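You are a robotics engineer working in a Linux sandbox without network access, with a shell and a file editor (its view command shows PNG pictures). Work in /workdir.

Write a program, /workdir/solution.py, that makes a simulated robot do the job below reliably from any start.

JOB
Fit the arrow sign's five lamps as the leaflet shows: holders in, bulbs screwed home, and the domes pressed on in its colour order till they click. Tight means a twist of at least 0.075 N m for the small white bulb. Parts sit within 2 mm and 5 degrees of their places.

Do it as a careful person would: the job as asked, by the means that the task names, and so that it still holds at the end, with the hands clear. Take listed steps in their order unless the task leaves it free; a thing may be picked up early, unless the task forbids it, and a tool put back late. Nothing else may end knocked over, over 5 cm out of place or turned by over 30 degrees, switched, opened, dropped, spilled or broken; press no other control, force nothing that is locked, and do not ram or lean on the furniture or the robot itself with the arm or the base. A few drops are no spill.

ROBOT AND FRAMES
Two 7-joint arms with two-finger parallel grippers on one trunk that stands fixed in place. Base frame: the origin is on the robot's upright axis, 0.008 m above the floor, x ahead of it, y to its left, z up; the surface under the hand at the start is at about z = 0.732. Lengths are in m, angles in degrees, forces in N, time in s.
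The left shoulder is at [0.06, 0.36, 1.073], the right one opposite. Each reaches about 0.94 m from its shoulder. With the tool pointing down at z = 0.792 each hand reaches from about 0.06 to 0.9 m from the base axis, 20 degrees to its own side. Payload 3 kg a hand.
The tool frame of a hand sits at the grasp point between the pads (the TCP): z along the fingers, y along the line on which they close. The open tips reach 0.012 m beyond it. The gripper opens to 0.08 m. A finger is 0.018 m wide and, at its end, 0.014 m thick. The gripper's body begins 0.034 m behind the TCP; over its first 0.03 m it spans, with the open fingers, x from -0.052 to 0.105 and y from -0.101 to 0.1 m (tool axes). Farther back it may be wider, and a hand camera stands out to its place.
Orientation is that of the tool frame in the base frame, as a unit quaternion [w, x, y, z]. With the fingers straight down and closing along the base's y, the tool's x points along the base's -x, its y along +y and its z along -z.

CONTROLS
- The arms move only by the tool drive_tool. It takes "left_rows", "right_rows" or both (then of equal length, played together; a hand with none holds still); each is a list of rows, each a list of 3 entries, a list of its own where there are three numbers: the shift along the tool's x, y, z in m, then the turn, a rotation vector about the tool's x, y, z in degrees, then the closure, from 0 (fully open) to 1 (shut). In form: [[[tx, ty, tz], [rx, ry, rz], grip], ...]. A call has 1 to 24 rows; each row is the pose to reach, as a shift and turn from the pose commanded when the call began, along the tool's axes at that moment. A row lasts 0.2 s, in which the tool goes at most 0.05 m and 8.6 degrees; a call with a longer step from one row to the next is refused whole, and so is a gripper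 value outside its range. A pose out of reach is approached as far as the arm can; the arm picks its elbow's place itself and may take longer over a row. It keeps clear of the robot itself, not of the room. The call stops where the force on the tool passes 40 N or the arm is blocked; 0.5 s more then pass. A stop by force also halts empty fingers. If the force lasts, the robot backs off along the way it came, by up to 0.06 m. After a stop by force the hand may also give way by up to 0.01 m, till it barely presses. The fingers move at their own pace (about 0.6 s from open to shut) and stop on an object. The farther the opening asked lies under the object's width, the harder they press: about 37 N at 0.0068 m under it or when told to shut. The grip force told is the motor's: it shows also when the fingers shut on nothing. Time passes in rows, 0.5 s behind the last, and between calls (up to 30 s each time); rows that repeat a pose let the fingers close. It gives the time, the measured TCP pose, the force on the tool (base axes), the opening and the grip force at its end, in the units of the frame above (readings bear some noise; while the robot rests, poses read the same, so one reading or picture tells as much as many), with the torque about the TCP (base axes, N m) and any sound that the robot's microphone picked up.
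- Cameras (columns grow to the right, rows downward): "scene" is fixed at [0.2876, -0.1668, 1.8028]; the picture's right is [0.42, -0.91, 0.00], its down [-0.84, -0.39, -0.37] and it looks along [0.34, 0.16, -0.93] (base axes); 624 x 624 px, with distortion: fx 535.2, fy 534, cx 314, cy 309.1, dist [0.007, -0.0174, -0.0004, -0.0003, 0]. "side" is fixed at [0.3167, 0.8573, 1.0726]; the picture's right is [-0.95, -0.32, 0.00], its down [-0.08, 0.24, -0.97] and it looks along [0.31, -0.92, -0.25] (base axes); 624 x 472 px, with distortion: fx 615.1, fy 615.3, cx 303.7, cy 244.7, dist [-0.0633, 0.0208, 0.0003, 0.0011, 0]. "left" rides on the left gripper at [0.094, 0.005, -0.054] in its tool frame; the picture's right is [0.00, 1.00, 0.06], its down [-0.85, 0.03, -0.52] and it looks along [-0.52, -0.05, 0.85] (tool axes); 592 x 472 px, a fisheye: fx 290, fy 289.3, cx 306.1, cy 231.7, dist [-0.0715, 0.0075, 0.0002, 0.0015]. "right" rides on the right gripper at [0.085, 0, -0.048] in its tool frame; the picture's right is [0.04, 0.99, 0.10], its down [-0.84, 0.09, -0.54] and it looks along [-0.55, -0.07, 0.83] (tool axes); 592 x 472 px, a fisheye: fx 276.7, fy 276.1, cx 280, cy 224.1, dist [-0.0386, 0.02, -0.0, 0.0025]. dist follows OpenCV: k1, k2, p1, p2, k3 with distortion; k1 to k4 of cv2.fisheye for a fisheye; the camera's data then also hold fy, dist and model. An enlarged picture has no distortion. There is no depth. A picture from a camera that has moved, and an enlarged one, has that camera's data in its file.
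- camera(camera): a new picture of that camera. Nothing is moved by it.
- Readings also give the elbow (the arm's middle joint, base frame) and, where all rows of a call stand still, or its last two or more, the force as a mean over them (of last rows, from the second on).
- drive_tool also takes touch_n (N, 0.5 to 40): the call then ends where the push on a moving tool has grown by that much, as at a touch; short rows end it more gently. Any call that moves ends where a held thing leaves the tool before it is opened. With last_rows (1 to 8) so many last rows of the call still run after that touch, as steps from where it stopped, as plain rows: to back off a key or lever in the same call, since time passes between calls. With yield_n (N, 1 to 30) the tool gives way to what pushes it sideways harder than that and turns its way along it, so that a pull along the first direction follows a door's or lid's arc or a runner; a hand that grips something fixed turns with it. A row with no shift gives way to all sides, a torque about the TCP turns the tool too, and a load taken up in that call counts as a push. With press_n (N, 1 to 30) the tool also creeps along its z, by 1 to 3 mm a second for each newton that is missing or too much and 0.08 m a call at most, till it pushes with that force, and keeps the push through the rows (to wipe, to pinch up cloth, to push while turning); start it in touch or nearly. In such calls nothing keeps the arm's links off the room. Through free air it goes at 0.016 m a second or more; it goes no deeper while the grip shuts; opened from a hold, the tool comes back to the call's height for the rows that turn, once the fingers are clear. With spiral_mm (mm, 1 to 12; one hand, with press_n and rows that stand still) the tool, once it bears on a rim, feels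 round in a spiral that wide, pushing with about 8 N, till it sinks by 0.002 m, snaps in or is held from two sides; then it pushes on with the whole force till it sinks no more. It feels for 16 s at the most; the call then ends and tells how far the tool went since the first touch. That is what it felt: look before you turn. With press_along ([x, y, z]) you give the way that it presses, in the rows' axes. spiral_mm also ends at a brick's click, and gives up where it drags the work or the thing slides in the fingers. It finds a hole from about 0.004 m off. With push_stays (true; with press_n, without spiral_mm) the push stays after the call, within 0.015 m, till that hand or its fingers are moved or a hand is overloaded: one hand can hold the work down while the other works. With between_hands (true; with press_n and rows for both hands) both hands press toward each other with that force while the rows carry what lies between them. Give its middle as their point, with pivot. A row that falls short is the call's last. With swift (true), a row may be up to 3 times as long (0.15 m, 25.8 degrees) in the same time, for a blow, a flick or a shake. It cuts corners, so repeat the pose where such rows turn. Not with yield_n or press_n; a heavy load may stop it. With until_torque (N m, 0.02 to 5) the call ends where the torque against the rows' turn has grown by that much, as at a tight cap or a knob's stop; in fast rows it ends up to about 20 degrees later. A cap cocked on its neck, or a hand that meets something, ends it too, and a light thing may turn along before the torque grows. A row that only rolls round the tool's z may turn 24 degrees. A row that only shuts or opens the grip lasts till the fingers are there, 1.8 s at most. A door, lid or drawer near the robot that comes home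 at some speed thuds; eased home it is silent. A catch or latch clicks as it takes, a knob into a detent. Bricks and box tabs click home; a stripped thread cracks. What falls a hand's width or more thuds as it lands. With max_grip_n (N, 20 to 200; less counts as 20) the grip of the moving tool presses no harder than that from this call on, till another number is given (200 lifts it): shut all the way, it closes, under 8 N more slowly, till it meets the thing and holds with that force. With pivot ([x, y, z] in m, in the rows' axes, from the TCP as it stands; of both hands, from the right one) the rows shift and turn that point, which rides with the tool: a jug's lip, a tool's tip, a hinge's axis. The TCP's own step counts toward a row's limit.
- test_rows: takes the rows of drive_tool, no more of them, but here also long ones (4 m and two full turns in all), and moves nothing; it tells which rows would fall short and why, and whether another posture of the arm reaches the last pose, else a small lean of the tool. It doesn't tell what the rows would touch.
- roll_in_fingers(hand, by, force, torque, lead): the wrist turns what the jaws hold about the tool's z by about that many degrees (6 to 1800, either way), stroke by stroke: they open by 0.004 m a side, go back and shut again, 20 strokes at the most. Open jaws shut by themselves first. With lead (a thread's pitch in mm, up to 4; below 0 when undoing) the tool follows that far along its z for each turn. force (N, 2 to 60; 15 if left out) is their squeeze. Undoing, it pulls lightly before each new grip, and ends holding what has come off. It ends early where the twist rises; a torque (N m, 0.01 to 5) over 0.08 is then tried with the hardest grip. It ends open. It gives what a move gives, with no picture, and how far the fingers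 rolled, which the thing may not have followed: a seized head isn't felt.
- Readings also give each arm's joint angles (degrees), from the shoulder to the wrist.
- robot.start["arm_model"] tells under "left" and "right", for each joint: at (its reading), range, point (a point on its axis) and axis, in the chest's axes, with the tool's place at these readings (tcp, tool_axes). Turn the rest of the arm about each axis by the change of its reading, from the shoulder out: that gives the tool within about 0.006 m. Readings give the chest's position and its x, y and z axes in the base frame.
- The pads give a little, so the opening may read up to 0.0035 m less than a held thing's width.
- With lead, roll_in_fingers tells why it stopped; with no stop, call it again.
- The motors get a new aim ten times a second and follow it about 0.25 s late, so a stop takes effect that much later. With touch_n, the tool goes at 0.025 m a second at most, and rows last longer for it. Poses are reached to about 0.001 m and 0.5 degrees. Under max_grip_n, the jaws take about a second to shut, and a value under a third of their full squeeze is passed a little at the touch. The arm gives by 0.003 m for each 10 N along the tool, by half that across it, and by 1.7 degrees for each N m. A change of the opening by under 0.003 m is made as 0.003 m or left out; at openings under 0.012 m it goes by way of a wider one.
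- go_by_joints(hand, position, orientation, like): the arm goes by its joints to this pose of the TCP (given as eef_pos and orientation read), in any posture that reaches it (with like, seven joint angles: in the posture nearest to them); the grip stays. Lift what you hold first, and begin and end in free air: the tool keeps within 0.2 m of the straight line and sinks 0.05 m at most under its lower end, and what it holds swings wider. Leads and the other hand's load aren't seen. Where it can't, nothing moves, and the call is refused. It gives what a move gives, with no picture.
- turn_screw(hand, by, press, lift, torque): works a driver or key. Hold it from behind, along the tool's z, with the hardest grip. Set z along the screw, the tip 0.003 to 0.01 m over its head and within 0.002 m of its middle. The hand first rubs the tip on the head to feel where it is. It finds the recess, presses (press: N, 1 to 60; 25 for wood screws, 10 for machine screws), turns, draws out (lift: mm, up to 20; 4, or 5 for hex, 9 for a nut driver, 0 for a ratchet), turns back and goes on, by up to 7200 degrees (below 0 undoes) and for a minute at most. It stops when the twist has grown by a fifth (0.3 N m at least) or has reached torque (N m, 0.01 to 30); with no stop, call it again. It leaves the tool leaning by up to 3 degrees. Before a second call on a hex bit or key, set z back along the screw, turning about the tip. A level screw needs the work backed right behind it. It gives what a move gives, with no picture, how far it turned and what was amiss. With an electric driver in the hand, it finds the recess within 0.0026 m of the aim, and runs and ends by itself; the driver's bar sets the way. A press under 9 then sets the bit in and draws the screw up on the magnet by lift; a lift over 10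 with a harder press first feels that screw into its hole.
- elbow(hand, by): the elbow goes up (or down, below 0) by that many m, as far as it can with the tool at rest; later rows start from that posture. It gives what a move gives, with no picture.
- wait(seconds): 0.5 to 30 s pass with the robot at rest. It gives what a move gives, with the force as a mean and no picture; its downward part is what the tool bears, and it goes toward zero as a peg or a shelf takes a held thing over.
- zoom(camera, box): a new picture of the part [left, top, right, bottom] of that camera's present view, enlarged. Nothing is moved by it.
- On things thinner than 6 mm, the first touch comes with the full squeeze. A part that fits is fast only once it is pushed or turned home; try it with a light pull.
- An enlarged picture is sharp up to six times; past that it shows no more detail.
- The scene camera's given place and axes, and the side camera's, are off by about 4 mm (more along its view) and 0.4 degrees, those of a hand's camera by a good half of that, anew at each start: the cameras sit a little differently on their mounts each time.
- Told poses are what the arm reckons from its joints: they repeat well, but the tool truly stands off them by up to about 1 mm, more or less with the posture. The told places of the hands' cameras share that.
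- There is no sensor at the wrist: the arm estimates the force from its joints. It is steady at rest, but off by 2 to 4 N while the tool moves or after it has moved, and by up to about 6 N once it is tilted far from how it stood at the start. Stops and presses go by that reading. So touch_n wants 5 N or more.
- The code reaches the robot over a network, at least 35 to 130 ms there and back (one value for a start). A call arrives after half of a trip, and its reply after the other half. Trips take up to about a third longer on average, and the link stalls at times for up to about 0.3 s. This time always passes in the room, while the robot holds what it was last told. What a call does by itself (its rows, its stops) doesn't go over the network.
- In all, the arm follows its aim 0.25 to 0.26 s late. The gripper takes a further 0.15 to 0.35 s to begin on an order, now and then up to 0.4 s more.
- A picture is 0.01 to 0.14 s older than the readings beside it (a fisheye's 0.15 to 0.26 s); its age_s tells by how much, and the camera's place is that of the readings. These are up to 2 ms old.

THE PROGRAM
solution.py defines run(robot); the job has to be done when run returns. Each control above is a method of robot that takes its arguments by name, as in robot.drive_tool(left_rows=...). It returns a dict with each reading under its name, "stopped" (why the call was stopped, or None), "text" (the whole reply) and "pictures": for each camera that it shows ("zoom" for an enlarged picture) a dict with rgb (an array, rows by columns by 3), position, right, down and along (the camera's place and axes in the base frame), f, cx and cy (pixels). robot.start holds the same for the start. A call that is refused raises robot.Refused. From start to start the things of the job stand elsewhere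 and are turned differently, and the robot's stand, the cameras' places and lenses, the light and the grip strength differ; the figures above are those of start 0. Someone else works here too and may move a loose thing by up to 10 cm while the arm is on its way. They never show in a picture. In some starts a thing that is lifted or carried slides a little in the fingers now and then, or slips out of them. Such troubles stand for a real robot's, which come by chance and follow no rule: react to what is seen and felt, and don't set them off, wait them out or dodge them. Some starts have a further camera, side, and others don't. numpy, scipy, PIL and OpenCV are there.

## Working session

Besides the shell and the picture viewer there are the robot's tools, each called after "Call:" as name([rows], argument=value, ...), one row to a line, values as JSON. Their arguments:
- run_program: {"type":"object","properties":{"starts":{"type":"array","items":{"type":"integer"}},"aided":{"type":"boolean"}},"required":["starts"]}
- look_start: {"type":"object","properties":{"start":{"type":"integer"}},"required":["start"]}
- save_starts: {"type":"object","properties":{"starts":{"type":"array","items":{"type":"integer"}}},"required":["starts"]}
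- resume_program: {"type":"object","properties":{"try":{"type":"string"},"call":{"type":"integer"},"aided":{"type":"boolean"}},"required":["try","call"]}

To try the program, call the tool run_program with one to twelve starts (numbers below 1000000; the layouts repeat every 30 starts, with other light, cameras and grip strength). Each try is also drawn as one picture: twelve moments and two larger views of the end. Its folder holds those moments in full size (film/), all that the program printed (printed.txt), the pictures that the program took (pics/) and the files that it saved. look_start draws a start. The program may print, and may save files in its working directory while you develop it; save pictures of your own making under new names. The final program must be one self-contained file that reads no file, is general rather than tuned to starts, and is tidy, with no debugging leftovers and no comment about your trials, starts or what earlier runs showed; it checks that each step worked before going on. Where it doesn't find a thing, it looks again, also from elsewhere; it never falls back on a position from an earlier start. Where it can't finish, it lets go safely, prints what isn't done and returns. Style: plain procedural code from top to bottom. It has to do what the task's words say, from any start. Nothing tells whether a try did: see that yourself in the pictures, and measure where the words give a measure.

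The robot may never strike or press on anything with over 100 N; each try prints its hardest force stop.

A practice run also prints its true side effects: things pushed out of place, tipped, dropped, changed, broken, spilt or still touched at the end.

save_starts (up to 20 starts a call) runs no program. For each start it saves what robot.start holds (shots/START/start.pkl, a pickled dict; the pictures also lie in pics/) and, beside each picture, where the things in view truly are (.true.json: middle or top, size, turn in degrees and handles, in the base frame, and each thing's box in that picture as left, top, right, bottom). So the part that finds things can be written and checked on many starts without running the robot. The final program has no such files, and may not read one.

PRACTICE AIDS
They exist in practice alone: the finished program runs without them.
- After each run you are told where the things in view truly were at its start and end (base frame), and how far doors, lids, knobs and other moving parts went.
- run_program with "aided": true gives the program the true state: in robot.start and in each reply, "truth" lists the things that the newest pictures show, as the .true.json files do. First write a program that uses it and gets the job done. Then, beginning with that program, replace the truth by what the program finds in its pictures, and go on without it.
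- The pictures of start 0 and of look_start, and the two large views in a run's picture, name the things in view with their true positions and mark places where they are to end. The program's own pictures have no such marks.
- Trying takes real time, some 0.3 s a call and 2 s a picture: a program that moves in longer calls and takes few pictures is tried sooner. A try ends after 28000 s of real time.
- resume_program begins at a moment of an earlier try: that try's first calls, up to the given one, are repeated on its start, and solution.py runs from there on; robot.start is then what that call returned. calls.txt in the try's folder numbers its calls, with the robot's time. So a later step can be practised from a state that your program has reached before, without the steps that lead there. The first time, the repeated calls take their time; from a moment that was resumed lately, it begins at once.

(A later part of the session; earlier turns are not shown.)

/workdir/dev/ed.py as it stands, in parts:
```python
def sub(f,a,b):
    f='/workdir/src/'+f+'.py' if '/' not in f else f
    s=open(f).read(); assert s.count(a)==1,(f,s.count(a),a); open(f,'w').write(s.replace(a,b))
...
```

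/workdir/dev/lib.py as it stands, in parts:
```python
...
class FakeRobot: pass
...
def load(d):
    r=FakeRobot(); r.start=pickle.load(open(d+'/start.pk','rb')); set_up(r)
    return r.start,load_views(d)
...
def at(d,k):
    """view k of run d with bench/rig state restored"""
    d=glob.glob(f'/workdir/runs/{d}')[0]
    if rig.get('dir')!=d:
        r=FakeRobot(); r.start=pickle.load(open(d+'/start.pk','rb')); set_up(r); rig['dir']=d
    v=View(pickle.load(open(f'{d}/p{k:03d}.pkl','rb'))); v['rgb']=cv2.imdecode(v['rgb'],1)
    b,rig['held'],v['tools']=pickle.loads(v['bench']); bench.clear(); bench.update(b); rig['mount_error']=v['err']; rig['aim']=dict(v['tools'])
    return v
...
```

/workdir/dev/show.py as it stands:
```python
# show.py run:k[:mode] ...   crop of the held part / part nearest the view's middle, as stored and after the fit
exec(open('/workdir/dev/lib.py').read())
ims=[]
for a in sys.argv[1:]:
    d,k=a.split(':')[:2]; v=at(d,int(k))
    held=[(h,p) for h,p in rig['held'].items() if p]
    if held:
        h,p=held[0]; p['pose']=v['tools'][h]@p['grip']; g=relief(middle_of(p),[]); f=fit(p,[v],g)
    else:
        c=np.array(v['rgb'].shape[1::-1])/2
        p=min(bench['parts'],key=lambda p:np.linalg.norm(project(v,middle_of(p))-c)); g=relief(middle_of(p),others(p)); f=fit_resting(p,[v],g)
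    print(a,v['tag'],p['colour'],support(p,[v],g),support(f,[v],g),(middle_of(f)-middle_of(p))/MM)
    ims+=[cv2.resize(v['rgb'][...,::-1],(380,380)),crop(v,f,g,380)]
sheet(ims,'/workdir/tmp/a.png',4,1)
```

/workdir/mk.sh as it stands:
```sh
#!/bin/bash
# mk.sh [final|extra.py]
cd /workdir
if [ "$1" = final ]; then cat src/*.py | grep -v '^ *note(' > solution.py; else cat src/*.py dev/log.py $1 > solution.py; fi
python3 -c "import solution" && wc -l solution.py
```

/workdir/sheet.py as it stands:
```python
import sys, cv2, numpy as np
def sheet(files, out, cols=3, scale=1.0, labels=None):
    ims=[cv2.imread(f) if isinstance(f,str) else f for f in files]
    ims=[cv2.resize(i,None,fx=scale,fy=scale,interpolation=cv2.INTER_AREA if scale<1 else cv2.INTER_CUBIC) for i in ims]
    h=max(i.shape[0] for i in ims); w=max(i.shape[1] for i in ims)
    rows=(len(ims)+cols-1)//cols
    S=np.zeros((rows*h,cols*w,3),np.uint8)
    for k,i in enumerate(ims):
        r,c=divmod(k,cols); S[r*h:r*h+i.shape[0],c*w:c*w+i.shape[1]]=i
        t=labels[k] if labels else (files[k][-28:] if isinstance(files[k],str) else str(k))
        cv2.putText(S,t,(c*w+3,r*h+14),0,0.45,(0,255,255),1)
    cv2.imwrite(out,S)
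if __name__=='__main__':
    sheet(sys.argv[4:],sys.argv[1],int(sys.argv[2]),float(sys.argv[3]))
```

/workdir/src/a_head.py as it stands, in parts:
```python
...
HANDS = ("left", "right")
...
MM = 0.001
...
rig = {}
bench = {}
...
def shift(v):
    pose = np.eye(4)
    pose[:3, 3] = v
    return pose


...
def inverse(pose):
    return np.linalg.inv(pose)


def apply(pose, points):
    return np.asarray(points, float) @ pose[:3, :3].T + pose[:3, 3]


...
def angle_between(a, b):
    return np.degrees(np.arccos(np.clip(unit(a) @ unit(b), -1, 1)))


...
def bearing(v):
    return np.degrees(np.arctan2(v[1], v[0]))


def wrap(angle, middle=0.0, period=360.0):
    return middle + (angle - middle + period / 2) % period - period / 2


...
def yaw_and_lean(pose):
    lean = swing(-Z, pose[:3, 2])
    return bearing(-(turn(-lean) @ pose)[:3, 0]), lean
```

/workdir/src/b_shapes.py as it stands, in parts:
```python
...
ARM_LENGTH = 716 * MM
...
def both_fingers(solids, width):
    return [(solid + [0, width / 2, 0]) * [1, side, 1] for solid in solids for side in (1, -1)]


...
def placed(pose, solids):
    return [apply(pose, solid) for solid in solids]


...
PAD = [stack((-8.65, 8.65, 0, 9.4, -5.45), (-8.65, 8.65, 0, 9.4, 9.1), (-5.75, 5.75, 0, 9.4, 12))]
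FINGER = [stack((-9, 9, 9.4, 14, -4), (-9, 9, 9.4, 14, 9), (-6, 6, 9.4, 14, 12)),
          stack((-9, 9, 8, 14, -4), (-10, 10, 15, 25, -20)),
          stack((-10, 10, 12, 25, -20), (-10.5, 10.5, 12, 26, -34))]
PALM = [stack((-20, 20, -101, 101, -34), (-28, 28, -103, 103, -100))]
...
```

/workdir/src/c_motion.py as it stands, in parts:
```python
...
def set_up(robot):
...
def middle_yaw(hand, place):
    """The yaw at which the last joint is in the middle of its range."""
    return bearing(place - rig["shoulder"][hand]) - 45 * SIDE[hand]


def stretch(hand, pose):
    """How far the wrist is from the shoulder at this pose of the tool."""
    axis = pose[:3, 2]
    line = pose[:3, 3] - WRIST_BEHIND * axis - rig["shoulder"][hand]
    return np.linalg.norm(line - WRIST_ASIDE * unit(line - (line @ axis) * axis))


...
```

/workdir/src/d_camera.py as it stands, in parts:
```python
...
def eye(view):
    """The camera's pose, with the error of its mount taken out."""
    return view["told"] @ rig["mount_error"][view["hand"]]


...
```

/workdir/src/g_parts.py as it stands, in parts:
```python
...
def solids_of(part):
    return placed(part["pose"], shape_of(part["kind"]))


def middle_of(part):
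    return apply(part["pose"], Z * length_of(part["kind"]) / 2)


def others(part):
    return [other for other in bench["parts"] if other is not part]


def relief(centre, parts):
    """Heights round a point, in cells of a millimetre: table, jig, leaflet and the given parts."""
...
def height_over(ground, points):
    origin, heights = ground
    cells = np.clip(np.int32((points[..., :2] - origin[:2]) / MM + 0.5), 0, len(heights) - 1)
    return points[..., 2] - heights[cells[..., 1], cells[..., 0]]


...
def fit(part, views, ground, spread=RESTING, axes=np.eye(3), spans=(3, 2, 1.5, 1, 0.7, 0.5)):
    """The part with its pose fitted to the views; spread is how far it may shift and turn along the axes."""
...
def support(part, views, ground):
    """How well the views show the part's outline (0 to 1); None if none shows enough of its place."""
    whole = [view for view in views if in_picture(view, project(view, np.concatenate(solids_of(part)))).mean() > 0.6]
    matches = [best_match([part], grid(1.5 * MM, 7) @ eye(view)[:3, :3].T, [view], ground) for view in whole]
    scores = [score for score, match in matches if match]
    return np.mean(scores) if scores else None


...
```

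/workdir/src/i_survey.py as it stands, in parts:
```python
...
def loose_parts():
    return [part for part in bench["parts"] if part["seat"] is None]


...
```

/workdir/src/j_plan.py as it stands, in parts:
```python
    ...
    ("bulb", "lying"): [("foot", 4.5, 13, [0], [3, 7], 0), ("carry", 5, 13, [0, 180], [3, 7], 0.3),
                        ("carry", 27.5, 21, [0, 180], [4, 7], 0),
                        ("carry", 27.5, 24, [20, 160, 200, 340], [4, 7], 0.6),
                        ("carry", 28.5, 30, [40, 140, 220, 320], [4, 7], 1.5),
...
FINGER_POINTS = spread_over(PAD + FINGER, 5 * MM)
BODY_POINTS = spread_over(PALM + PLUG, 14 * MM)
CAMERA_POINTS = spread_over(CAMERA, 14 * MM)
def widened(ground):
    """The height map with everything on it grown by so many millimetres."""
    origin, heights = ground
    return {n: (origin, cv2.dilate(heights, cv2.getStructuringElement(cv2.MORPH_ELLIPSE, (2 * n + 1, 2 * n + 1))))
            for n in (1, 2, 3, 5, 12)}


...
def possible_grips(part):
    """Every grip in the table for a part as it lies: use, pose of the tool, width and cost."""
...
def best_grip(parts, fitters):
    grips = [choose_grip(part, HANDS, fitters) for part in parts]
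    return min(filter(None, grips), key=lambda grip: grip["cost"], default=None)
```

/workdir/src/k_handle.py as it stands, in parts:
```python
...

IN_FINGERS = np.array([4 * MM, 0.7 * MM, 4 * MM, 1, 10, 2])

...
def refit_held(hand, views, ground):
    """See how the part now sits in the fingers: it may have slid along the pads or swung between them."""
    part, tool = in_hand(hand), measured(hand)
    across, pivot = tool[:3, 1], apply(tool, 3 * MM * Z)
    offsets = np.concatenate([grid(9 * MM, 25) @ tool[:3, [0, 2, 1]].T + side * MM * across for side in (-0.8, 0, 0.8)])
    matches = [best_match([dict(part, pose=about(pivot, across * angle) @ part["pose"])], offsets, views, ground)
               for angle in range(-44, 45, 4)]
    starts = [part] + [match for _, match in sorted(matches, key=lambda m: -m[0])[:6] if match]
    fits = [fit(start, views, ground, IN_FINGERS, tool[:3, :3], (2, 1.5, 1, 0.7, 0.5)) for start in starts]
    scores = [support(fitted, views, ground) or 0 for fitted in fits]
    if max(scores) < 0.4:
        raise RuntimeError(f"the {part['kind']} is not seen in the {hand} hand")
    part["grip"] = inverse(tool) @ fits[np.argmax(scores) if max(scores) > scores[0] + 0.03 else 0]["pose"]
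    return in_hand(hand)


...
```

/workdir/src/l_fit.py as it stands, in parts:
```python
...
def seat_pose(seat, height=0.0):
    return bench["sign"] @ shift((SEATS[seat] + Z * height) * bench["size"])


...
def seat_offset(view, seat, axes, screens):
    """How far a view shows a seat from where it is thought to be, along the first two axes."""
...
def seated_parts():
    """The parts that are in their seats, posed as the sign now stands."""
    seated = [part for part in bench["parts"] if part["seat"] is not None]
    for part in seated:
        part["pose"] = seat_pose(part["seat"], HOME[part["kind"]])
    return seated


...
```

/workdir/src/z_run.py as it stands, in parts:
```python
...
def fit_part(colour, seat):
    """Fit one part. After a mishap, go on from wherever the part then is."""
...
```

View /workdir/tmp/a.png

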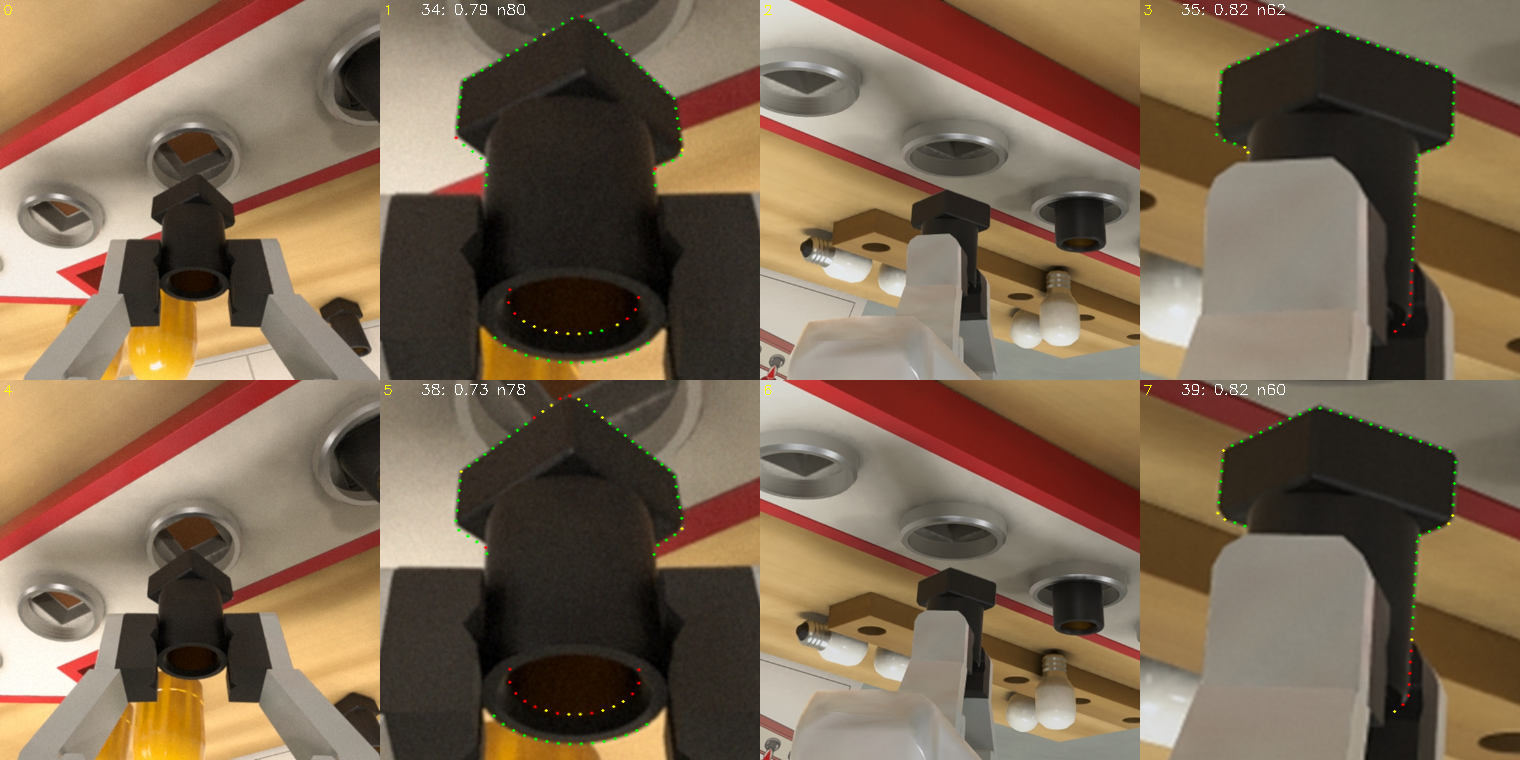

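```bash
cd /workdir && cat > dev/t7.py <<'E'
exec(open('/workdir/dev/lib.py').read())
import re
# held holders at line_up: yaw error by a freer fit
for d in sys.argv[1:]:
  for f in sorted(glob.glob(f'/workdir/runs/{d}/p*.pkl')):
    run=f.split('/')[-2]; k=int(f[-7:-4])
    v=at(run,k)
    if not v['tag'].startswith('seat_views<line_up'): continue
    h=v['hand']; p=rig['held'][h]
    if not p or p['kind']!='holder': continue
    w=at(run,k+1); p=rig['held'][h]
    p['pose']=v['tools'][h]@p['grip']
    seat=int(np.argmin([np.linalg.norm((seat_pose(s)-p['pose'])[:2,3]) for s in range(5)]))
    screens = [solid for thing in seated_parts() + [p] for solid in solids_of(thing)]
    bench["sign"] = shift(seat_offset(v, seat, np.eye(3), screens)) @ bench["sign"]
    w["told"] = shift(-seat_offset(w, seat, eye(w)[:3, :3], screens)) @ w["told"]
    g=relief(middle_of(p),[]); tool=v['tools'][h]
    T=[t for t in v['truth'] if 'holder' in t['name']]; t=min(T,key=lambda t:np.linalg.norm(middle_of(p)-t['centre']))
    S=[t for t in v['truth'] if 'sign' in t['name']]
    out=[]
    for sp in (IN_FINGERS,np.array([4*MM,.7*MM,4*MM,1,10,20])):
        q=fit(p,[v,w],g,sp,tool[:3,:3],(3,2,1.5,1,.7,.5,.5))
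        out.append((round(wrap(bearing(q['pose'][:3,0])-bearing(bench['sign'][:3,0]),0,90),1),round(angle_between(Z,q['pose'][:3,2]),1),round(support(q,[v],g),2),round(support(q,[w],g),2)))
    print(run,k,out,'true yaw',round(wrap(t['yaw']-bearing(bench['sign'][:3,0]),0,90),1),'tilt',t['tilt'],'sign',[round(wrap(s['yaw']-bearing(bench['sign'][:3,0]),0,90),1) for s in S])
E
python3 dev/t7.py '016_start28' '016_start11' '016_start13' '016_start7' '015*'
```

```text
016_start28 22 [(np.float64(-0.1), np.float64(0.4), np.float64(0.69), np.float64(0.85)), (np.float64(-1.2), np.float64(0.6), np.float64(0.68), np.float64(0.85))] true yaw -0.8 tilt 0 sign [np.float64(0.2)]
016_start28 28 [(np.float64(0.2), np.float64(0.5), np.float64(0.67), np.float64(0.8)), (np.float64(0.6), np.float64(0.6), np.float64(0.67), np.float64(0.79))] true yaw 0.2 tilt 0 sign [np.float64(0.2)]
016_start28 34 [(np.float64(0.7), np.float64(2.7), np.float64(0.64), np.float64(0.72)), (np.float64(7.1), np.float64(1.8), np.float64(0.77), np.float64(0.8))] true yaw 8.2 tilt 2 sign [np.float64(0.2)]
016_start28 36 [(np.float64(-0.6), np.float64(4.1), np.float64(0.42), np.float64(0.77)), (np.float64(10.9), np.float64(1.0), np.float64(0.78), np.float64(0.85))] true yaw 11.2 tilt 0 sign [np.float64(0.2)]
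016_start28 38 [(np.float64(-0.0), np.float64(0.7), np.float64(0.46), np.float64(0.68)), (np.float64(11.1), np.float64(3.6), np.float64(0.72), np.float64(0.82))] true yaw 11.2 tilt 4 sign [np.float64(0.2)]
016_start28 40 [(np.float64(-0.1), np.float64(0.4), np.float64(0.47), np.float64(0.74)), (np.float64(10.8), np.float64(3.4), np.float64(0.72), np.float64(0.82))] true yaw 11.2 tilt 4 sign [np.float64(0.2)]
016_start28 42 [(np.float64(0.3), np.float64(3.3), np.float64(0.47), np.float64(0.72)), (np.float64(10.6), np.float64(5.8), np.float64(0.75), np.float64(0.81))] true yaw 11.2 tilt 7 sign [np.float64(0.2)]
016_start28 46 [(np.float64(-0.5), np.float64(0.2), np.float64(0.69), np.float64(0.9)), (np.float64(-2.1), np.float64(0.4), np.float64(0.7), np.float64(0.9))] true yaw 0.2 tilt 0 sign [np.float64(0.2)]
016_start28 52 [(np.float64(-0.5), np.float64(1.9), np.float64(0.7), np.float64(0.77)), (np.float64(-1.1), np.float64(1.9), np.float64(0.7), np.float64(0.78))] true yaw -0.8 tilt 1 sign [np.float64(0.2)]
016_start28 60 [(np.float64(0.7), np.float64(1.4), np.float64(0.73), np.float64(0.72)), (np.float64(1.8), np.float64(1.2), np.float64(0.72), np.float64(0.71))] true yaw 1.2 tilt 0 sign [np.float64(0.2)]
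016_start11 22 [(np.float64(0.2), np.float64(0.2), np.float64(0.8), np.float64(0.81)), (np.float64(0.4), np.float64(0.2), np.float64(0.8), np.float64(0.81))] true yaw 0.1 tilt 0 sign [np.float64(0.1)]
016_start11 30 [(np.float64(0.2), np.float64(0.1), np.float64(0.66), np.float64(0.74)), (np.float64(0.2), np.float64(0.1), np.float64(0.66), np.float64(0.74))] true yaw 0.1 tilt 1 sign [np.float64(0.1)]
016_start11 36 [(np.float64(-0.2), np.float64(0.1), np.float64(0.79), np.float64(0.85)), (np.float64(-0.5), np.float64(0.2), np.float64(0.79), np.float64(0.86))] true yaw 0.1 tilt 0 sign [np.float64(0.1)]
016_start11 44 [(np.float64(0.3), np.float64(0.3), np.float64(0.69), np.float64(0.82)), (np.float64(1.1), np.float64(0.2), np.float64(0.69), np.float64(0.83))] true yaw 1.1 tilt 0 sign [np.float64(0.1)]
016_start11 54 [(np.float64(0.4), np.float64(0.2), np.float64(0.7), np.float64(0.88)), (np.float64(0.4), np.float64(0.2), np.float64(0.7), np.float64(0.88))] true yaw 0.1 tilt 0 sign [np.float64(0.1)]
016_start13 22 [(np.float64(0.4), np.float64(1.5), np.float64(0.71), np.float64(0.73)), (np.float64(0.7), np.float64(1.6), np.float64(0.71), np.float64(0.73))] true yaw 0.4 tilt 0 sign [np.float64(0.4)]
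016_start13 28 [(np.float64(0.6), np.float64(0.2), np.float64(0.71), np.float64(0.81)), (np.float64(1.1), np.float64(0.1), np.float64(0.71), np.float64(0.81))] true yaw 1.4 tilt 0 sign [np.float64(0.4)]
016_start13 34 [(np.float64(0.1), np.float64(0.7), np.float64(0.77), np.float64(0.86)), (np.float64(0.7), np.float64(0.7), np.float64(0.77), np.float64(0.87))] true yaw 0.4 tilt 1 sign [np.float64(0.4)]
016_start13 40 [(np.float64(0.4), np.float64(0.5), np.float64(0.68), np.float64(0.8)), (np.float64(0.9), np.float64(0.4), np.float64(0.69), np.float64(0.82))] true yaw 0.4 tilt 1 sign [np.float64(0.4)]
016_start13 48 [(np.float64(1.0), np.float64(0.8), np.float64(0.75), np.float64(0.89)), (np.float64(1.9), np.float64(0.8), np.float64(0.76), np.float64(0.87))] true yaw 1.4 tilt 0 sign [np.float64(0.4)]
016_start7 22 [(np.float64(-0.5), np.float64(0.3), np.float64(0.68), np.float64(0.72)), (np.float64(-0.7), np.float64(0.4), np.float64(0.67), np.float64(0.72))] true yaw -0.6 tilt 0 sign [np.float64(-0.6)]
016_start7 28 [(np.float64(0.5), np.float64(0.7), np.float64(0.59), np.float64(0.79)), (np.float64(0.9), np.float64(0.7), np.float64(0.59), np.float64(0.79))] true yaw 0.4 tilt 0 sign [np.float64(-0.6)]
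016_start7 34 [(np.float64(-0.6), np.float64(1.8), np.float64(0.68), np.float64(0.76)), (np.float64(-1.5), np.float64(1.8), np.float64(0.69), np.float64(0.77))] true yaw -1.6 tilt 0 sign [np.float64(-0.6)]
016_start7 40 [(np.float64(0.1), np.float64(0.9), np.float64(0.67), np.float64(0.89)), (np.float64(-1.1), np.float64(1.6), np.float64(0.64), np.float64(0.89))] true yaw -0.6 tilt 1 sign [np.float64(-0.6)]
016_start7 48 [(np.float64(0.2), np.float64(1.5), np.float64(0.69), np.float64(0.77)), (np.float64(0.1), np.float64(1.5), np.float64(0.69), np.float64(0.77))] true yaw 0.4 tilt 0 sign [np.float64(-0.6)]
015_start0 22 [(np.float64(0.0), np.float64(1.8), np.float64(0.67), np.float64(0.79)), (np.float64(1.0), np.float64(1.9), np.float64(0.67), np.float64(0.79))] true yaw 0.2 tilt 0 sign [np.float64(0.2)]
015_start0 28 [(np.float64(0.5), np.float64(0.2), np.float64(0.68), np.float64(0.7)), (np.float64(0.8), np.float64(0.2), np.float64(0.68), np.float64(0.7))] true yaw 1.2 tilt 1 sign [np.float64(0.2)]
015_start0 34 [(np.float64(-0.2), np.float64(0.8), np.float64(0.77), np.float64(0.93)), (np.float64(-0.5), np.float64(0.8), np.float64(0.75), np.float64(0.93))] true yaw 0.2 tilt 0 sign [np.float64(0.2)]
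015_start0 40 [(np.float64(-0.7), np.float64(0.9), np.float64(0.81), np.float64(0.91)), (np.float64(-1.2), np.float64(1.0), np.float64(0.81), np.float64(0.92))] true yaw 0.2 tilt 0 sign [np.float64(0.2)]
015_start0 46 [(np.float64(0.2), np.float64(1.0), np.float64(0.74), np.float64(0.76)), (np.float64(0.9), np.float64(0.9), np.float64(0.74), np.float64(0.77))] true yaw 1.2 tilt 2 sign [np.float64(0.2)]
015_start19 22 [(np.float64(0.1), np.float64(0.8), np.float64(0.79), np.float64(0.7)), (np.float64(0.2), np.float64(0.8), np.float64(0.79), np.float64(0.7))] true yaw 0.6 tilt 1 sign [np.float64(-0.4)]
015_start19 28 [(np.float64(0.2), np.float64(0.4), np.float64(0.71), np.float64(0.91)), (np.float64(0.9), np.float64(0.4), np.float64(0.74), np.float64(0.91))] true yaw -0.4 tilt 0 sign [np.float64(-0.4)]
015_start19 34 [(np.float64(0.5), np.float64(2.2), np.float64(0.7), np.float64(0.71)), (np.float64(1.8), np.float64(1.3), np.float64(0.7), np.float64(0.71))] true yaw 1.6 tilt 0 sign [np.float64(-0.4)]
015_start19 40 [(np.float64(0.4), np.float64(0.9), np.float64(0.71), np.float64(0.84)), (np.float64(1.3), np.float64(0.9), np.float64(0.7), np.float64(0.86))] true yaw -0.4 tilt 0 sign [np.float64(-0.4)]
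015_start19 46 [(np.float64(0.2), np.float64(0.4), np.float64(0.75), np.float64(0.85)), (np.float64(-1.4), np.float64(0.2), np.float64(0.76), np.float64(0.75))] true yaw -0.4 tilt 0 sign [np.float64(-0.4)]
015_start3 22 [(np.float64(-0.0), np.float64(0.7), np.float64(0.57), np.float64(0.55)), (np.float64(-0.5), np.float64(0.7), np.float64(0.57), np.float64(0.56))] true yaw -0.6 tilt 1 sign [np.float64(-0.6)]
015_start3 28 [(np.float64(-0.3), np.float64(0.6), np.float64(0.7), np.float64(0.86)), (np.float64(-0.5), np.float64(0.7), np.float64(0.7), np.float64(0.87))] true yaw -0.6 tilt 0 sign [np.float64(-0.6)]
015_start3 34 [(np.float64(-0.4), np.float64(0.3), np.float64(0.72), np.float64(0.75)), (np.float64(-0.8), np.float64(0.3), np.float64(0.72), np.float64(0.75))] true yaw -0.6 tilt 0 sign [np.float64(-0.6)]
015_start3 42 [(np.float64(0.5), np.float64(0.3), np.float64(0.71), np.float64(0.95)), (np.float64(1.2), np.float64(0.3), np.float64(0.72), np.float64(0.95))] true yaw 0.4 tilt 0 sign [np.float64(-0.6)]
015_start3 46 [(np.float64(0.5), np.float64(0.2), np.float64(0.75), np.float64(0.93)), (np.float64(1.0), np.float64(0.2), np.float64(0.74), np.float64(0.93))] true yaw -0.6 tilt 0 sign [np.float64(-0.6)]
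015_start3 54 [(np.float64(0.1), np.float64(0.3), np.float64(0.75), np.float64(0.75)), (np.float64(-1.2), np.float64(0.4), np.float64(0.77), np.float64(0.72))] true yaw -0.6 tilt 0 sign [np.float64(-0.6)]
015_start5 22 [(np.float64(0.4), np.float64(0.9), np.float64(0.74), np.float64(0.66)), (np.float64(0.6), np.float64(0.9), np.float64(0.73), np.float64(0.66))] true yaw 0.2 tilt 0 sign [np.float64(0.2)]
015_start5 28 [(np.float64(1.3), np.float64(1.4), np.float64(0.76), np.float64(0.82)), (np.float64(2.5), np.float64(1.5), np.float64(0.78), np.float64(0.81))] true yaw 2.2 tilt 0 sign [np.float64(0.2)]
015_start5 34 [(np.float64(0.1), np.float64(0.9), np.float64(0.75), np.float64(0.75)), (np.float64(0.1), np.float64(0.8), np.float64(0.75), np.float64(0.74))] true yaw 0.2 tilt 0 sign [np.float64(0.2)]
015_start5 44 [(np.float64(-0.2), np.float64(0.6), np.float64(0.77), np.float64(0.74)), (np.float64(-0.2), np.float64(0.6), np.float64(0.77), np.float64(0.74))] true yaw 0.2 tilt 1 sign [np.float64(0.2)]
015_start5 52 [(np.float64(-0.5), np.float64(1.0), np.float64(0.78), np.float64(0.76)), (np.float64(-1.6), np.float64(1.1), np.float64(0.77), np.float64(0.76))] true yaw 0.2 tilt 0 sign [np.float64(0.2)]
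```

```bash
cd /workdir && python3 dev/show.py 016_start28:32 016_start28:33; cat dev/ed.py; cat dev/t5.py; cat dev/t6.py
```

```text
016_start28:32 pick_up<take<fit_part black 0.6828025161369589 0.7625353633678451 [ 0.48 -1.68 -1.85]
016_start28:33 pick_up<take<fit_part black 0.834087699377126 0.8776941624615511 [1.16 0.15 1.55]
def sub(f,a,b):
    f='/workdir/src/'+f+'.py' if '/' not in f else f
    s=open(f).read(); assert s.count(a)==1,(f,s.count(a),a); open(f,'w').write(s.replace(a,b))
def fn(f,name,text):
    """replace a top-level function"""
    import re
    f='/workdir/src/'+f+'.py'; s=open(f).read()
    m=re.search(r'^def '+name+r'\(.*?(?=^\S|\Z)',s[:],re.S|re.M)
    i=s.index('def '+name+'('); m=re.search(r'\n\n\n|\Z',s[i:]); j=i+m.end()
    open(f,'w').write(s[:i]+(text.strip('\n')+('\n\n\n' if m.group() else '\n') if text.strip() else '')+s[j:])
exec(open('dev/lib.py').read())
import time
for s in sys.argv[1:]:
    d=f'runs/010_start{s}'; st,V=load(d); b,rig['mount_error']=pickle.load(open(d+'/cal.pk','rb')); bench.update(b)
    bench.update(leaflet=LEAFLET_FOOT,jig=bench['sign'],parts=[],failed=[],table=bench['sign'][2,3]+TABLE_LEVEL*bench['size'])
    if not os.path.exists(d+'/parts.pk'):
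        for v in V: v['hands']=hand_solids(v)
        discover([v for v in V if 'model' not in v and v['id'] not in (0,1,13,14,9,22)],KINDS); pickle.dump(bench['parts'],open(d+'/parts.pk','wb'))
    bench['parts']=pickle.load(open(d+'/parts.pk','rb')); out=[]; t0=time.time(); n=len(bench['parts'])
    for k,c in enumerate(['black']*5+['white']*5+['yellow','red','blue','yellow','green']):
        g=best_grip([p for p in bench['parts'] if p['colour']==c],fitters_of(k%5))
        if not g: out.append('NONE'); continue
        out.append(f"{g['hand'][0]}{g['use'][0]}{g['cost']:.1f}"+(f"/w{g['width']/MM:.0f}+{(g['opening']-g['width'])/2/MM:.0f}/{angle_between(-Z,g['pose'][:3,2]):.0f}" if g['cost']>5 else '')); bench['parts']=others(g['part'])
    print(s,n,' '.join(out),round(time.time()-t0,1))
exec(open('dev/lib.py').read())
ims=[]
for s in sys.argv[1:]:
    d=f'runs/010_start{s}'; st=pickle.load(open(d+'/start.pk','rb')); r=FakeRobot(); r.start=st; set_up(r); b,rig['mount_error']=pickle.load(open(d+'/cal.pk','rb')); bench.update(b)
    bench.update(leaflet=LEAFLET_FOOT,jig=bench['sign'],parts=[],failed=[],table=bench['sign'][2,3]+TABLE_LEVEL*bench['size'])
    P=pickle.load(open(d+'/parts.pk','rb'))
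    for p in P:
        bench['parts']=[q for q in P if q is p or q['kind']=='dome' or (p['kind']=='holder' and q['kind']=='bulb')]
        g=best_grip([p],[])
        if g and g['cost']<8.5: continue
        o,H=relief(middle_of(p),others(p)); bench['parts']=[p]; g2=best_grip([p],[])
        im=cv2.applyColorMap(np.uint8(np.clip((H-bench['table'])*4000,0,255)),cv2.COLORMAP_JET)
        for so in solids_of(p): cv2.fillConvexPoly(im,cv2.convexHull(np.int32((so-o)[:,:2]/MM)),(255,255,255))
        if g2:
            for so in placed(g2['pose'],both_fingers(PAD+FINGER[:1],g2['opening'])+PALM): cv2.polylines(im,[cv2.convexHull(np.int32((so-o)[:,:2]/MM))],True,(0,0,0))
        im=np.ascontiguousarray(im.transpose(1,0,2)[::-1,::-1][40:-40,40:-40])
        ds=[np.linalg.norm((middle_of(p)-rig['shoulder'][h])[:2]) for h in HANDS]
        cv2.putText(im,f"s{s} d{min(ds):.3f} {g and round(g['cost'],1)} {g2 and round(g2['cost'],1)} t{angle_between(Z,p['pose'][:3,2]):.0f}",(2,250),0,.5,(255,255,255)); ims.append(im)
sheet(ims,'tmp/a.png',6,1)
```

View /workdir/tmp/a.png

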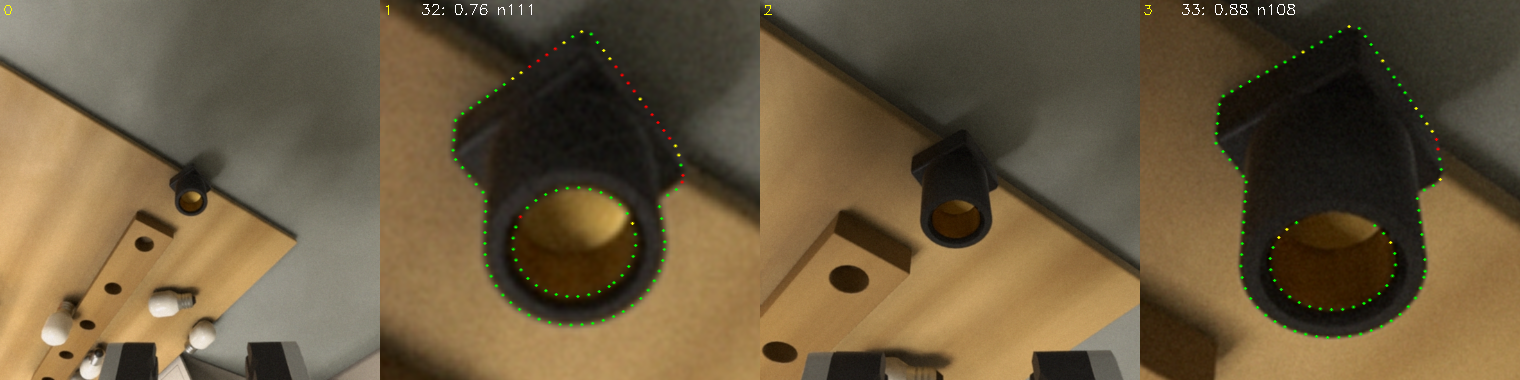

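```bash
cd /workdir && python3 - <<'E'
exec(open('dev/ed.py').read())
sub('k_handle','IN_FINGERS = np.array([4 * MM, 0.7 * MM, 4 * MM, 1, 10, 2])','IN_FINGERS = np.array([4 * MM, 0.7 * MM, 4 * MM, 1, 10, 12])')
sub('k_handle','(2, 1.5, 1, 0.7, 0.5)) for start in starts]','(2.5, 2, 1.5, 1, 0.7, 0.5)) for start in starts]')
E
python3 dev/t6.py 1 2 14 19 25 28; ls runs | grep 010 | tr '\n' ' '
```

```text
010_start1 010_start11 010_start13 010_start14 010_start19 010_start2 010_start25 010_start28 010_start30 010_start5 
```

View /workdir/tmp/a.png

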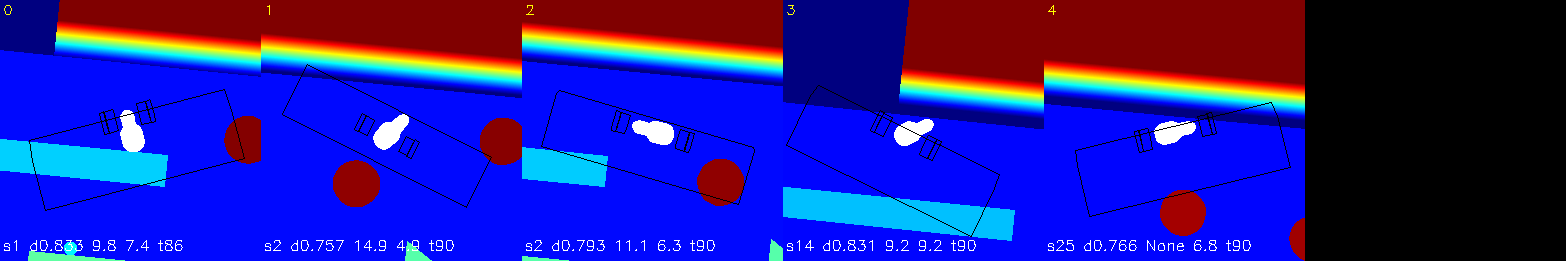

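```bash
cd /workdir && ls runs/016_start28/state* runs/016_start28/film; tail -25 runs/016_start28/notes.txt | cut -c1-220; cat > dev/t8.py <<'E'
exec(open('dev/lib.py').read())
def state(d,n=None):
    d=f'/workdir/runs/{d}'; r=FakeRobot(); r.start=pickle.load(open(d+'/start.pk','rb')); set_up(r)
    f=sorted(glob.glob(d+'/state*.pk'))[-1] if n is None else f'{d}/state{n:04d}.pk'
    b,g=pickle.load(open(f,'rb')); bench.update(b); rig.update(g)
def plot(p,g2=None,k=2):
    o,H=relief(middle_of(p),others(p))
    im=cv2.applyColorMap(np.uint8(np.clip((H-bench['table'])*4000,0,255)),cv2.COLORMAP_JET)
    im=cv2.resize(im,None,fx=k,fy=k,interpolation=cv2.INTER_NEAREST)
    for so in solids_of(p): cv2.fillConvexPoly(im,cv2.convexHull(np.int32((so-o)[:,:2]/MM*k)),(255,255,255))
    if g2:
        for so in placed(g2['pose'],both_fingers(PAD+FINGER[:1],g2['opening'])+PALM): cv2.polylines(im,[cv2.convexHull(np.int32((so-o)[:,:2]/MM*k))],True,(0,0,0))
    return np.ascontiguousarray(im.transpose(1,0,2)[::-1,::-1][40*k:-40*k,40*k:-40*k])
if __name__=='__main__':
    state(sys.argv[1]); P=[p for p in loose_parts() if p['kind']=='bulb']
    for p in P: print(apply(inverse(bench['jig']),middle_of(p))/MM/bench['size'],p['pose'][:3,2])
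    sheet([plot(p,best_grip([p],[])) for p in P],'tmp/a.png',3,1)
E
python3 dev/t8.py 016_start28
```

```text
runs/016_start28/state0043.pk
runs/016_start28/state0065.pk
runs/016_start28/state0088.pk
runs/016_start28/state0156.pk
runs/016_start28/state0179.pk
runs/016_start28/state0215.pk
runs/016_start28/state0243.pk
runs/016_start28/state0282.pk
runs/016_start28/state0336.pk

runs/016_start28/film:
00_0s.png
01_23s.png
02_63s.png
03_90s.png
04_115s.png
05_146s.png
06_222s.png
07_282s.png
08_353s.png
09_440s.png
10_682s.png
11_790s.png
#293 p82 set_down left
#297 p82 pick_up right white foot 1.24 at [435.2 -12.1 754. ] w 13.39 24.39 yaw 171.93 [ 0.  0. -0.]
#305 p84 close_on err [0.1 0.3 0.5] tilt 90/90
#307 p84 pick_up: right white foot 1.25 at [436.5 -12.  754.5] w 13.39 24.39 yaw 172.16 [-0. -0.  0.] got 11.5
#307 p84 hand_over right
#314 p86 refit_held [ 4.1 -0.   3. ] [-57.3   0.   -0.1]
#314 p86 refit_held: [ 3.  -0.1  4. ] [-57.3   0.5  -0.1] err [-0.7  0.5 -0.1] tilt 45/45 0.88 0.71
#317 p86 close_on err [ 0.2  0.7 -0.1] tilt 45/45
#326 p88 seat score 0.85 308
#326 p88 seat_offset: [-0.5  0.4  0. ]
#326 p88 seat score 0.89 232
#326 p88 seat_offset: [-0.3  0.4  0.2]
#326 p88 refit_held [ 0.4 -0.  32. ] [  0.1   0.  -57.3]
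#326 p88 refit_held: [-0.5  0.  33.4] [  0.8  -0.1 -57.3] err [-0.4  0.3 -0.9] tilt 1/0 0.83 0.84
#328 p88 entered bulb 11.19 [-0.3  0.2 -0. ]
#331 p88 twist [608.3 -85.3 810.5]
#332 p88 twist: [608.2 -85.6 807.3] fingers rolled: 534.0 strokes: 6 stopped: the twist at the wrist rose to the torque asked for
#336 p90 seat score 0.88 292
#336 p90 seat_offset: [0.1 0.1 0. ]
#336 p90 seat score 0.88 226
#336 p90 seat_offset: [-0.4  0.5  0.2]
#336 p90 seated bulb [ 0.1  0.1 -0.2] 0.64 0.84 err [-0.3  0.6 -0.1] tilt 0/0
#336 p90 fit_part ======= white 3 real 1805 sim 778.1
#336 p90 !! take LookupError('no white bulb lies where a hand can take it')
#336 p90 recover
[-153.87  160.56  -10.73] [ 0.22 -0.98  0.04]
[-101.26  163.16  -10.25] [-0.17  0.98  0.  ]
```

View /workdir/tmp/a.png

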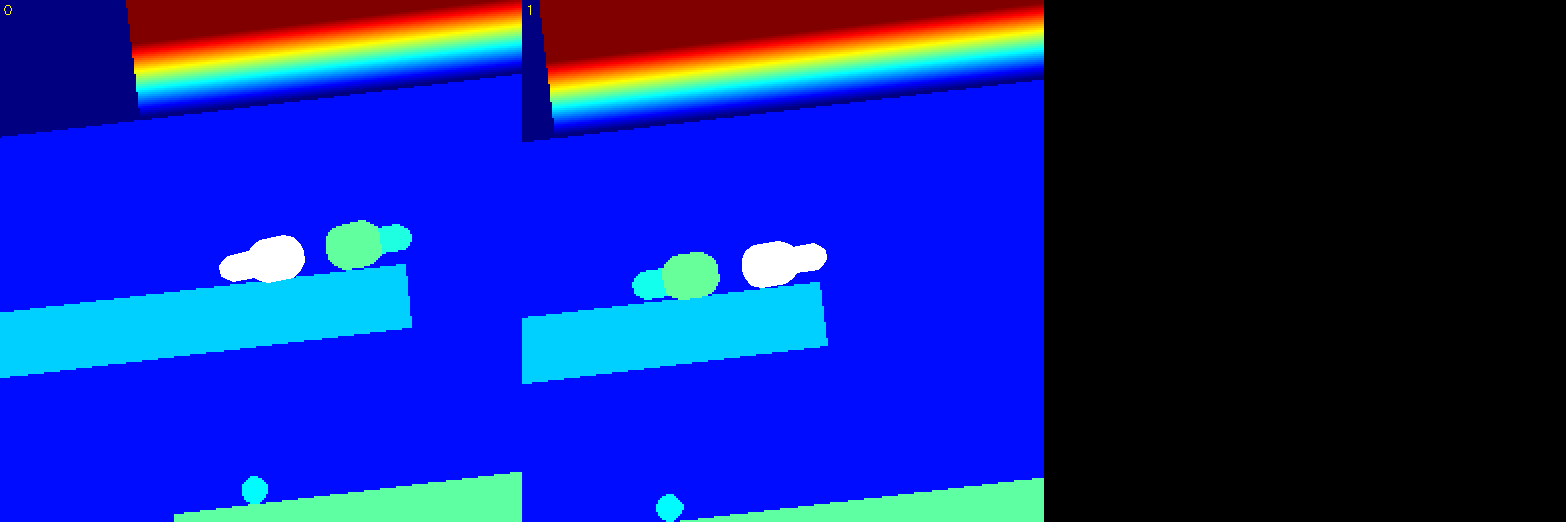

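```bash
cd /workdir && python3 - <<'E'
exec(open('dev/ed.py').read())
sub('j_plan','''("carry", 27.5, 21, [0, 180], [4, 7], 0),
                        ("carry", 27.5, 24''','''("carry", 27.5, 21, [0, 180], [4, 7], 0), ("carry", 27.5, 21, [0, 180], [9, 11, 12.5, 14], 4),
                        ("carry", 27.5, 24''')
E
cat > tmp/q.py <<'E'
exec(open('dev/t8.py').read().split("if __name__")[0])
state('016_start28'); P=[p for p in loose_parts() if p['kind']=='bulb']
for p in P:
    g=best_grip([p],[])
    if g: print(g['hand'],g['cost'],g['opening']/MM,yaw_and_lean(g['pose']),apply(inverse(g['pose']),apply(p['pose'],Z*.0275*bench['size']))/MM)
E
python3 tmp/q.py; cat tmp/e.py
```

```text
def run(robot):
    set_up(robot); bench['table']=.735
    rng=np.random.default_rng(1)
    def fk(h,q):
        m=robot.start['arm_model'][h]; T=np.eye(4)
        for k in range(7): T=T@about(m['point'][k],np.array(m['axis'][k])*(q[k]-m['at'][k]))
        return apply(T,m['tcp'])+[0,0,1.073]
    Q=lambda h:np.array(rig['reply'][h+'_joint angles'])
    def joints(h,p,like):
        x,y,z,w=Rotation.from_matrix(p[:3,:3]).as_quat(); q0=Q(h); t=rig['reply']['time_s']
        try:
            r=call('go_by_joints',hand=h,position=p[:3,3].tolist(),orientation=[w,x,y,z],like=like); rig['aim'][h]=p
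            P=np.array([fk(h,q) for q in np.linspace(q0,Q(h),20)]); d=unit(P[-1]-P[0]+1e-6); dev=np.linalg.norm(np.cross(P-P[0],d),axis=1).max()
            note('   joints',np.int32(q0),'->',np.int32(Q(h)),'dev',int(dev/MM),'sink',int((min(P[0,2],P[-1,2])-P[:,2].min())/MM),'t',round(r['time_s']-t),'err',(measured(h)-p)[:3,3]/MM,_x(r['text']))
        except robot.Refused as e: note('   refused',np.int32(q0),e)
    for h in HANDS:
        stand_aside(OTHER[h],-SIDE[h]*.15)
        for k in range(36):
            kind=rng.choice(['watch','meet','pick','aside'])
            if kind=='watch': p=viewpoint(h,np.array([.6,SIDE[h]*rng.uniform(-.2,.25),.765]),-52*SIDE[h],.38,.17)
            if kind=='meet': p=meeting_pose(h,90)
            if kind=='aside': p=tool_pose([.54,SIDE[h]*rng.uniform(.36,.6),.96],-45*SIDE[h])
            if kind=='pick':
                pl=np.array([rng.uniform(.35,.75),SIDE[h]*rng.uniform(0,.45),.88]); p=tool_pose(pl,middle_yaw(h,pl)+rng.uniform(-120,120))
            s=move(h,p); note(h,kind,np.int32(Q(h)),s or '')
            if abs(Q(h)[2])>45:
                move(h,at_least(rig['aim'][h],.935))
                joints(h,tool_pose([.56,SIDE[h]*.3,.96],-45*SIDE[h]),[0,0,0,135,0,45,-45])
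```

```bash
cd /workdir && cat > tmp/q.py <<'E'
exec(open('dev/t8.py').read().split("if __name__")[0])
state('016_start28'); P=[p for p in loose_parts() if p['kind']=='bulb']
for p in P:
    maps=widened(relief(middle_of(p),others(p))); R=[]
    print(middle_of(p), (middle_of(p)[2]-bench['table'])/MM)
    for use,pose,width,cost in possible_grips(p):
        if abs(width/MM/bench['size']-21)>.1: continue
        for hand in HANDS:
            body = apply(pose, np.r_[BODY_POINTS, CAMERA_POINTS + rig["mount"][hand][:3, 3]])
            f=apply(pose, np.concatenate(both_fingers([FINGER_POINTS], width + 2 * (3.5) * MM)))
            hb,hf,rs=height_over(maps[5], body).min()/MM-4,height_over(maps[3], f).min()/MM-1.2,(ARM_LENGTH-stretch(hand,pose))/MM-4
            wr=wrap(yaw_and_lean(pose)[0] - middle_yaw(hand, pose[:3, 3]))
            if abs(wr)<150: R.append((min(hb,hf,rs),hand,hb,hf,rs,wr,*yaw_and_lean(pose)[1],*apply(inverse(pose),apply(p['pose'],Z*.0275*bench['size']))/MM))
    R.sort(reverse=True)
    for r in R[:12]: print(r[1],np.array(r[2:]))
E
python3 tmp/q.py
```

```text
[0.76 0.07 0.76] 18.9186871960203
left [11.74 -1.18 37.27 -9.13 -2.32 -0.52  0.    4.    0.   14.  ]
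left [12.68 -1.35 39.53 -9.37 -2.32 -0.52  0.    0.    0.   14.  ]
left [ 8.45 -1.38 20.15 -9.47  7.44  1.66 -0.   -4.    0.   14.  ]
left [13.41 -1.51 41.78 -9.62 -2.32 -0.52  0.   -4.    0.   14.  ]
left [ 15.69  -1.57  56.12  -9.28 -12.08  -2.7    0.     4.     0.    14.  ]
left [ 7.02 -1.91 17.7  -9.22  7.44  1.66 -0.   -0.    0.   14.  ]
left [ 14.01  -2.43  58.09  -9.52 -12.08  -2.7    0.     0.     0.    14.  ]
left [ 5.39 -2.44 15.24 -8.98  7.44  1.66 -0.    4.    0.   14.  ]
left [10.45 -2.68 37.02 -9.13 -2.32 -0.52  0.    4.    0.   12.5 ]
left [11.18 -2.85 39.28 -9.37 -2.32 -0.52  0.    0.    0.   12.5 ]
left [ 6.76 -2.87 20.08 -9.48  7.44  1.66 -0.   -4.    0.   12.5 ]
left [11.91 -3.01 41.53 -9.62 -2.32 -0.52  0.   -4.    0.   12.5 ]
[0.77 0.02 0.76] 19.41677114197582
left [10.14 -0.9  15.21 -9.72  0.    0.   -0.   -4.    0.   14.  ]
left [ 9.24 -0.9  12.91 -9.48  0.    0.   -0.    0.   -0.   14.  ]
left [10.06 -0.9  10.6  -9.24  0.    0.   -0.    4.    0.   14.  ]
left [10.65 -1.28 30.27 -9.39 -9.85 -1.73  0.    4.    0.   14.  ]
right [ 6.56 -1.28  1.09 26.34  9.85  1.73 -0.    4.    0.   14.  ]
left [  1.41  -1.7   46.43  -9.54 -19.7   -3.47   0.     4.     0.    14.  ]
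right [-0.3  -1.7   8.74 26.51 19.7   3.47 -0.    4.    0.   14.  ]
left [10.68 -1.97 32.31 -9.62 -9.85 -1.73  0.   -0.    0.   14.  ]
right [ 4.96 -1.97  2.09 26.61  9.85  1.73 -0.    0.    0.   14.  ]
left [ 8.64 -2.4  15.01 -9.72  0.    0.   -0.   -4.    0.   12.5 ]
left [ 7.74 -2.4  12.71 -9.48  0.    0.   -0.    0.    0.   12.5 ]
left [ 8.56 -2.4  10.4  -9.24  0.    0.   -0.    4.    0.   12.5 ]
```

```bash
cd /workdir && python3 - <<'E'
exec(open('dev/ed.py').read())
sub('j_plan','[9, 11, 12.5, 14], 4)','[9, 11, 13, 14.5, 15.5], 4)')
E
cat > tmp/resume.py <<'E'
def resume(robot, d, n):
    class F: start = pickle.load(open(f'/workdir/runs/{d}/start.pk', 'rb'))
    set_up(F)
    b, g = pickle.load(open(f'/workdir/runs/{d}/state{n:04d}.pk', 'rb')); bench.update(b); rig.update(g)
    rig['robot'] = robot
    if 'left_eef_pos' in robot.start: rig['reply'] = robot.start
    pickle.dump(F.start, open('start.pk', 'wb'))
E
cat tmp/resume.py > tmp/e.py; cat >> tmp/e.py <<'E'
def run(robot):
    resume(robot, '016_start28', 336)
    fit_part('white', 3)
    fit_part('white', 4)
E
./mk.sh tmp/e.py; sed -n '334,339p' runs/016_start28/calls.txt | cut -c1-150
```

```text
1633 solution.py
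334 778.1 s drive_tool
335 778.4 s zoom
336 778.9 s zoom
337 782.4 s drive_tool
338 784.0 s drive_tool
339 786.3 s drive_tool
```

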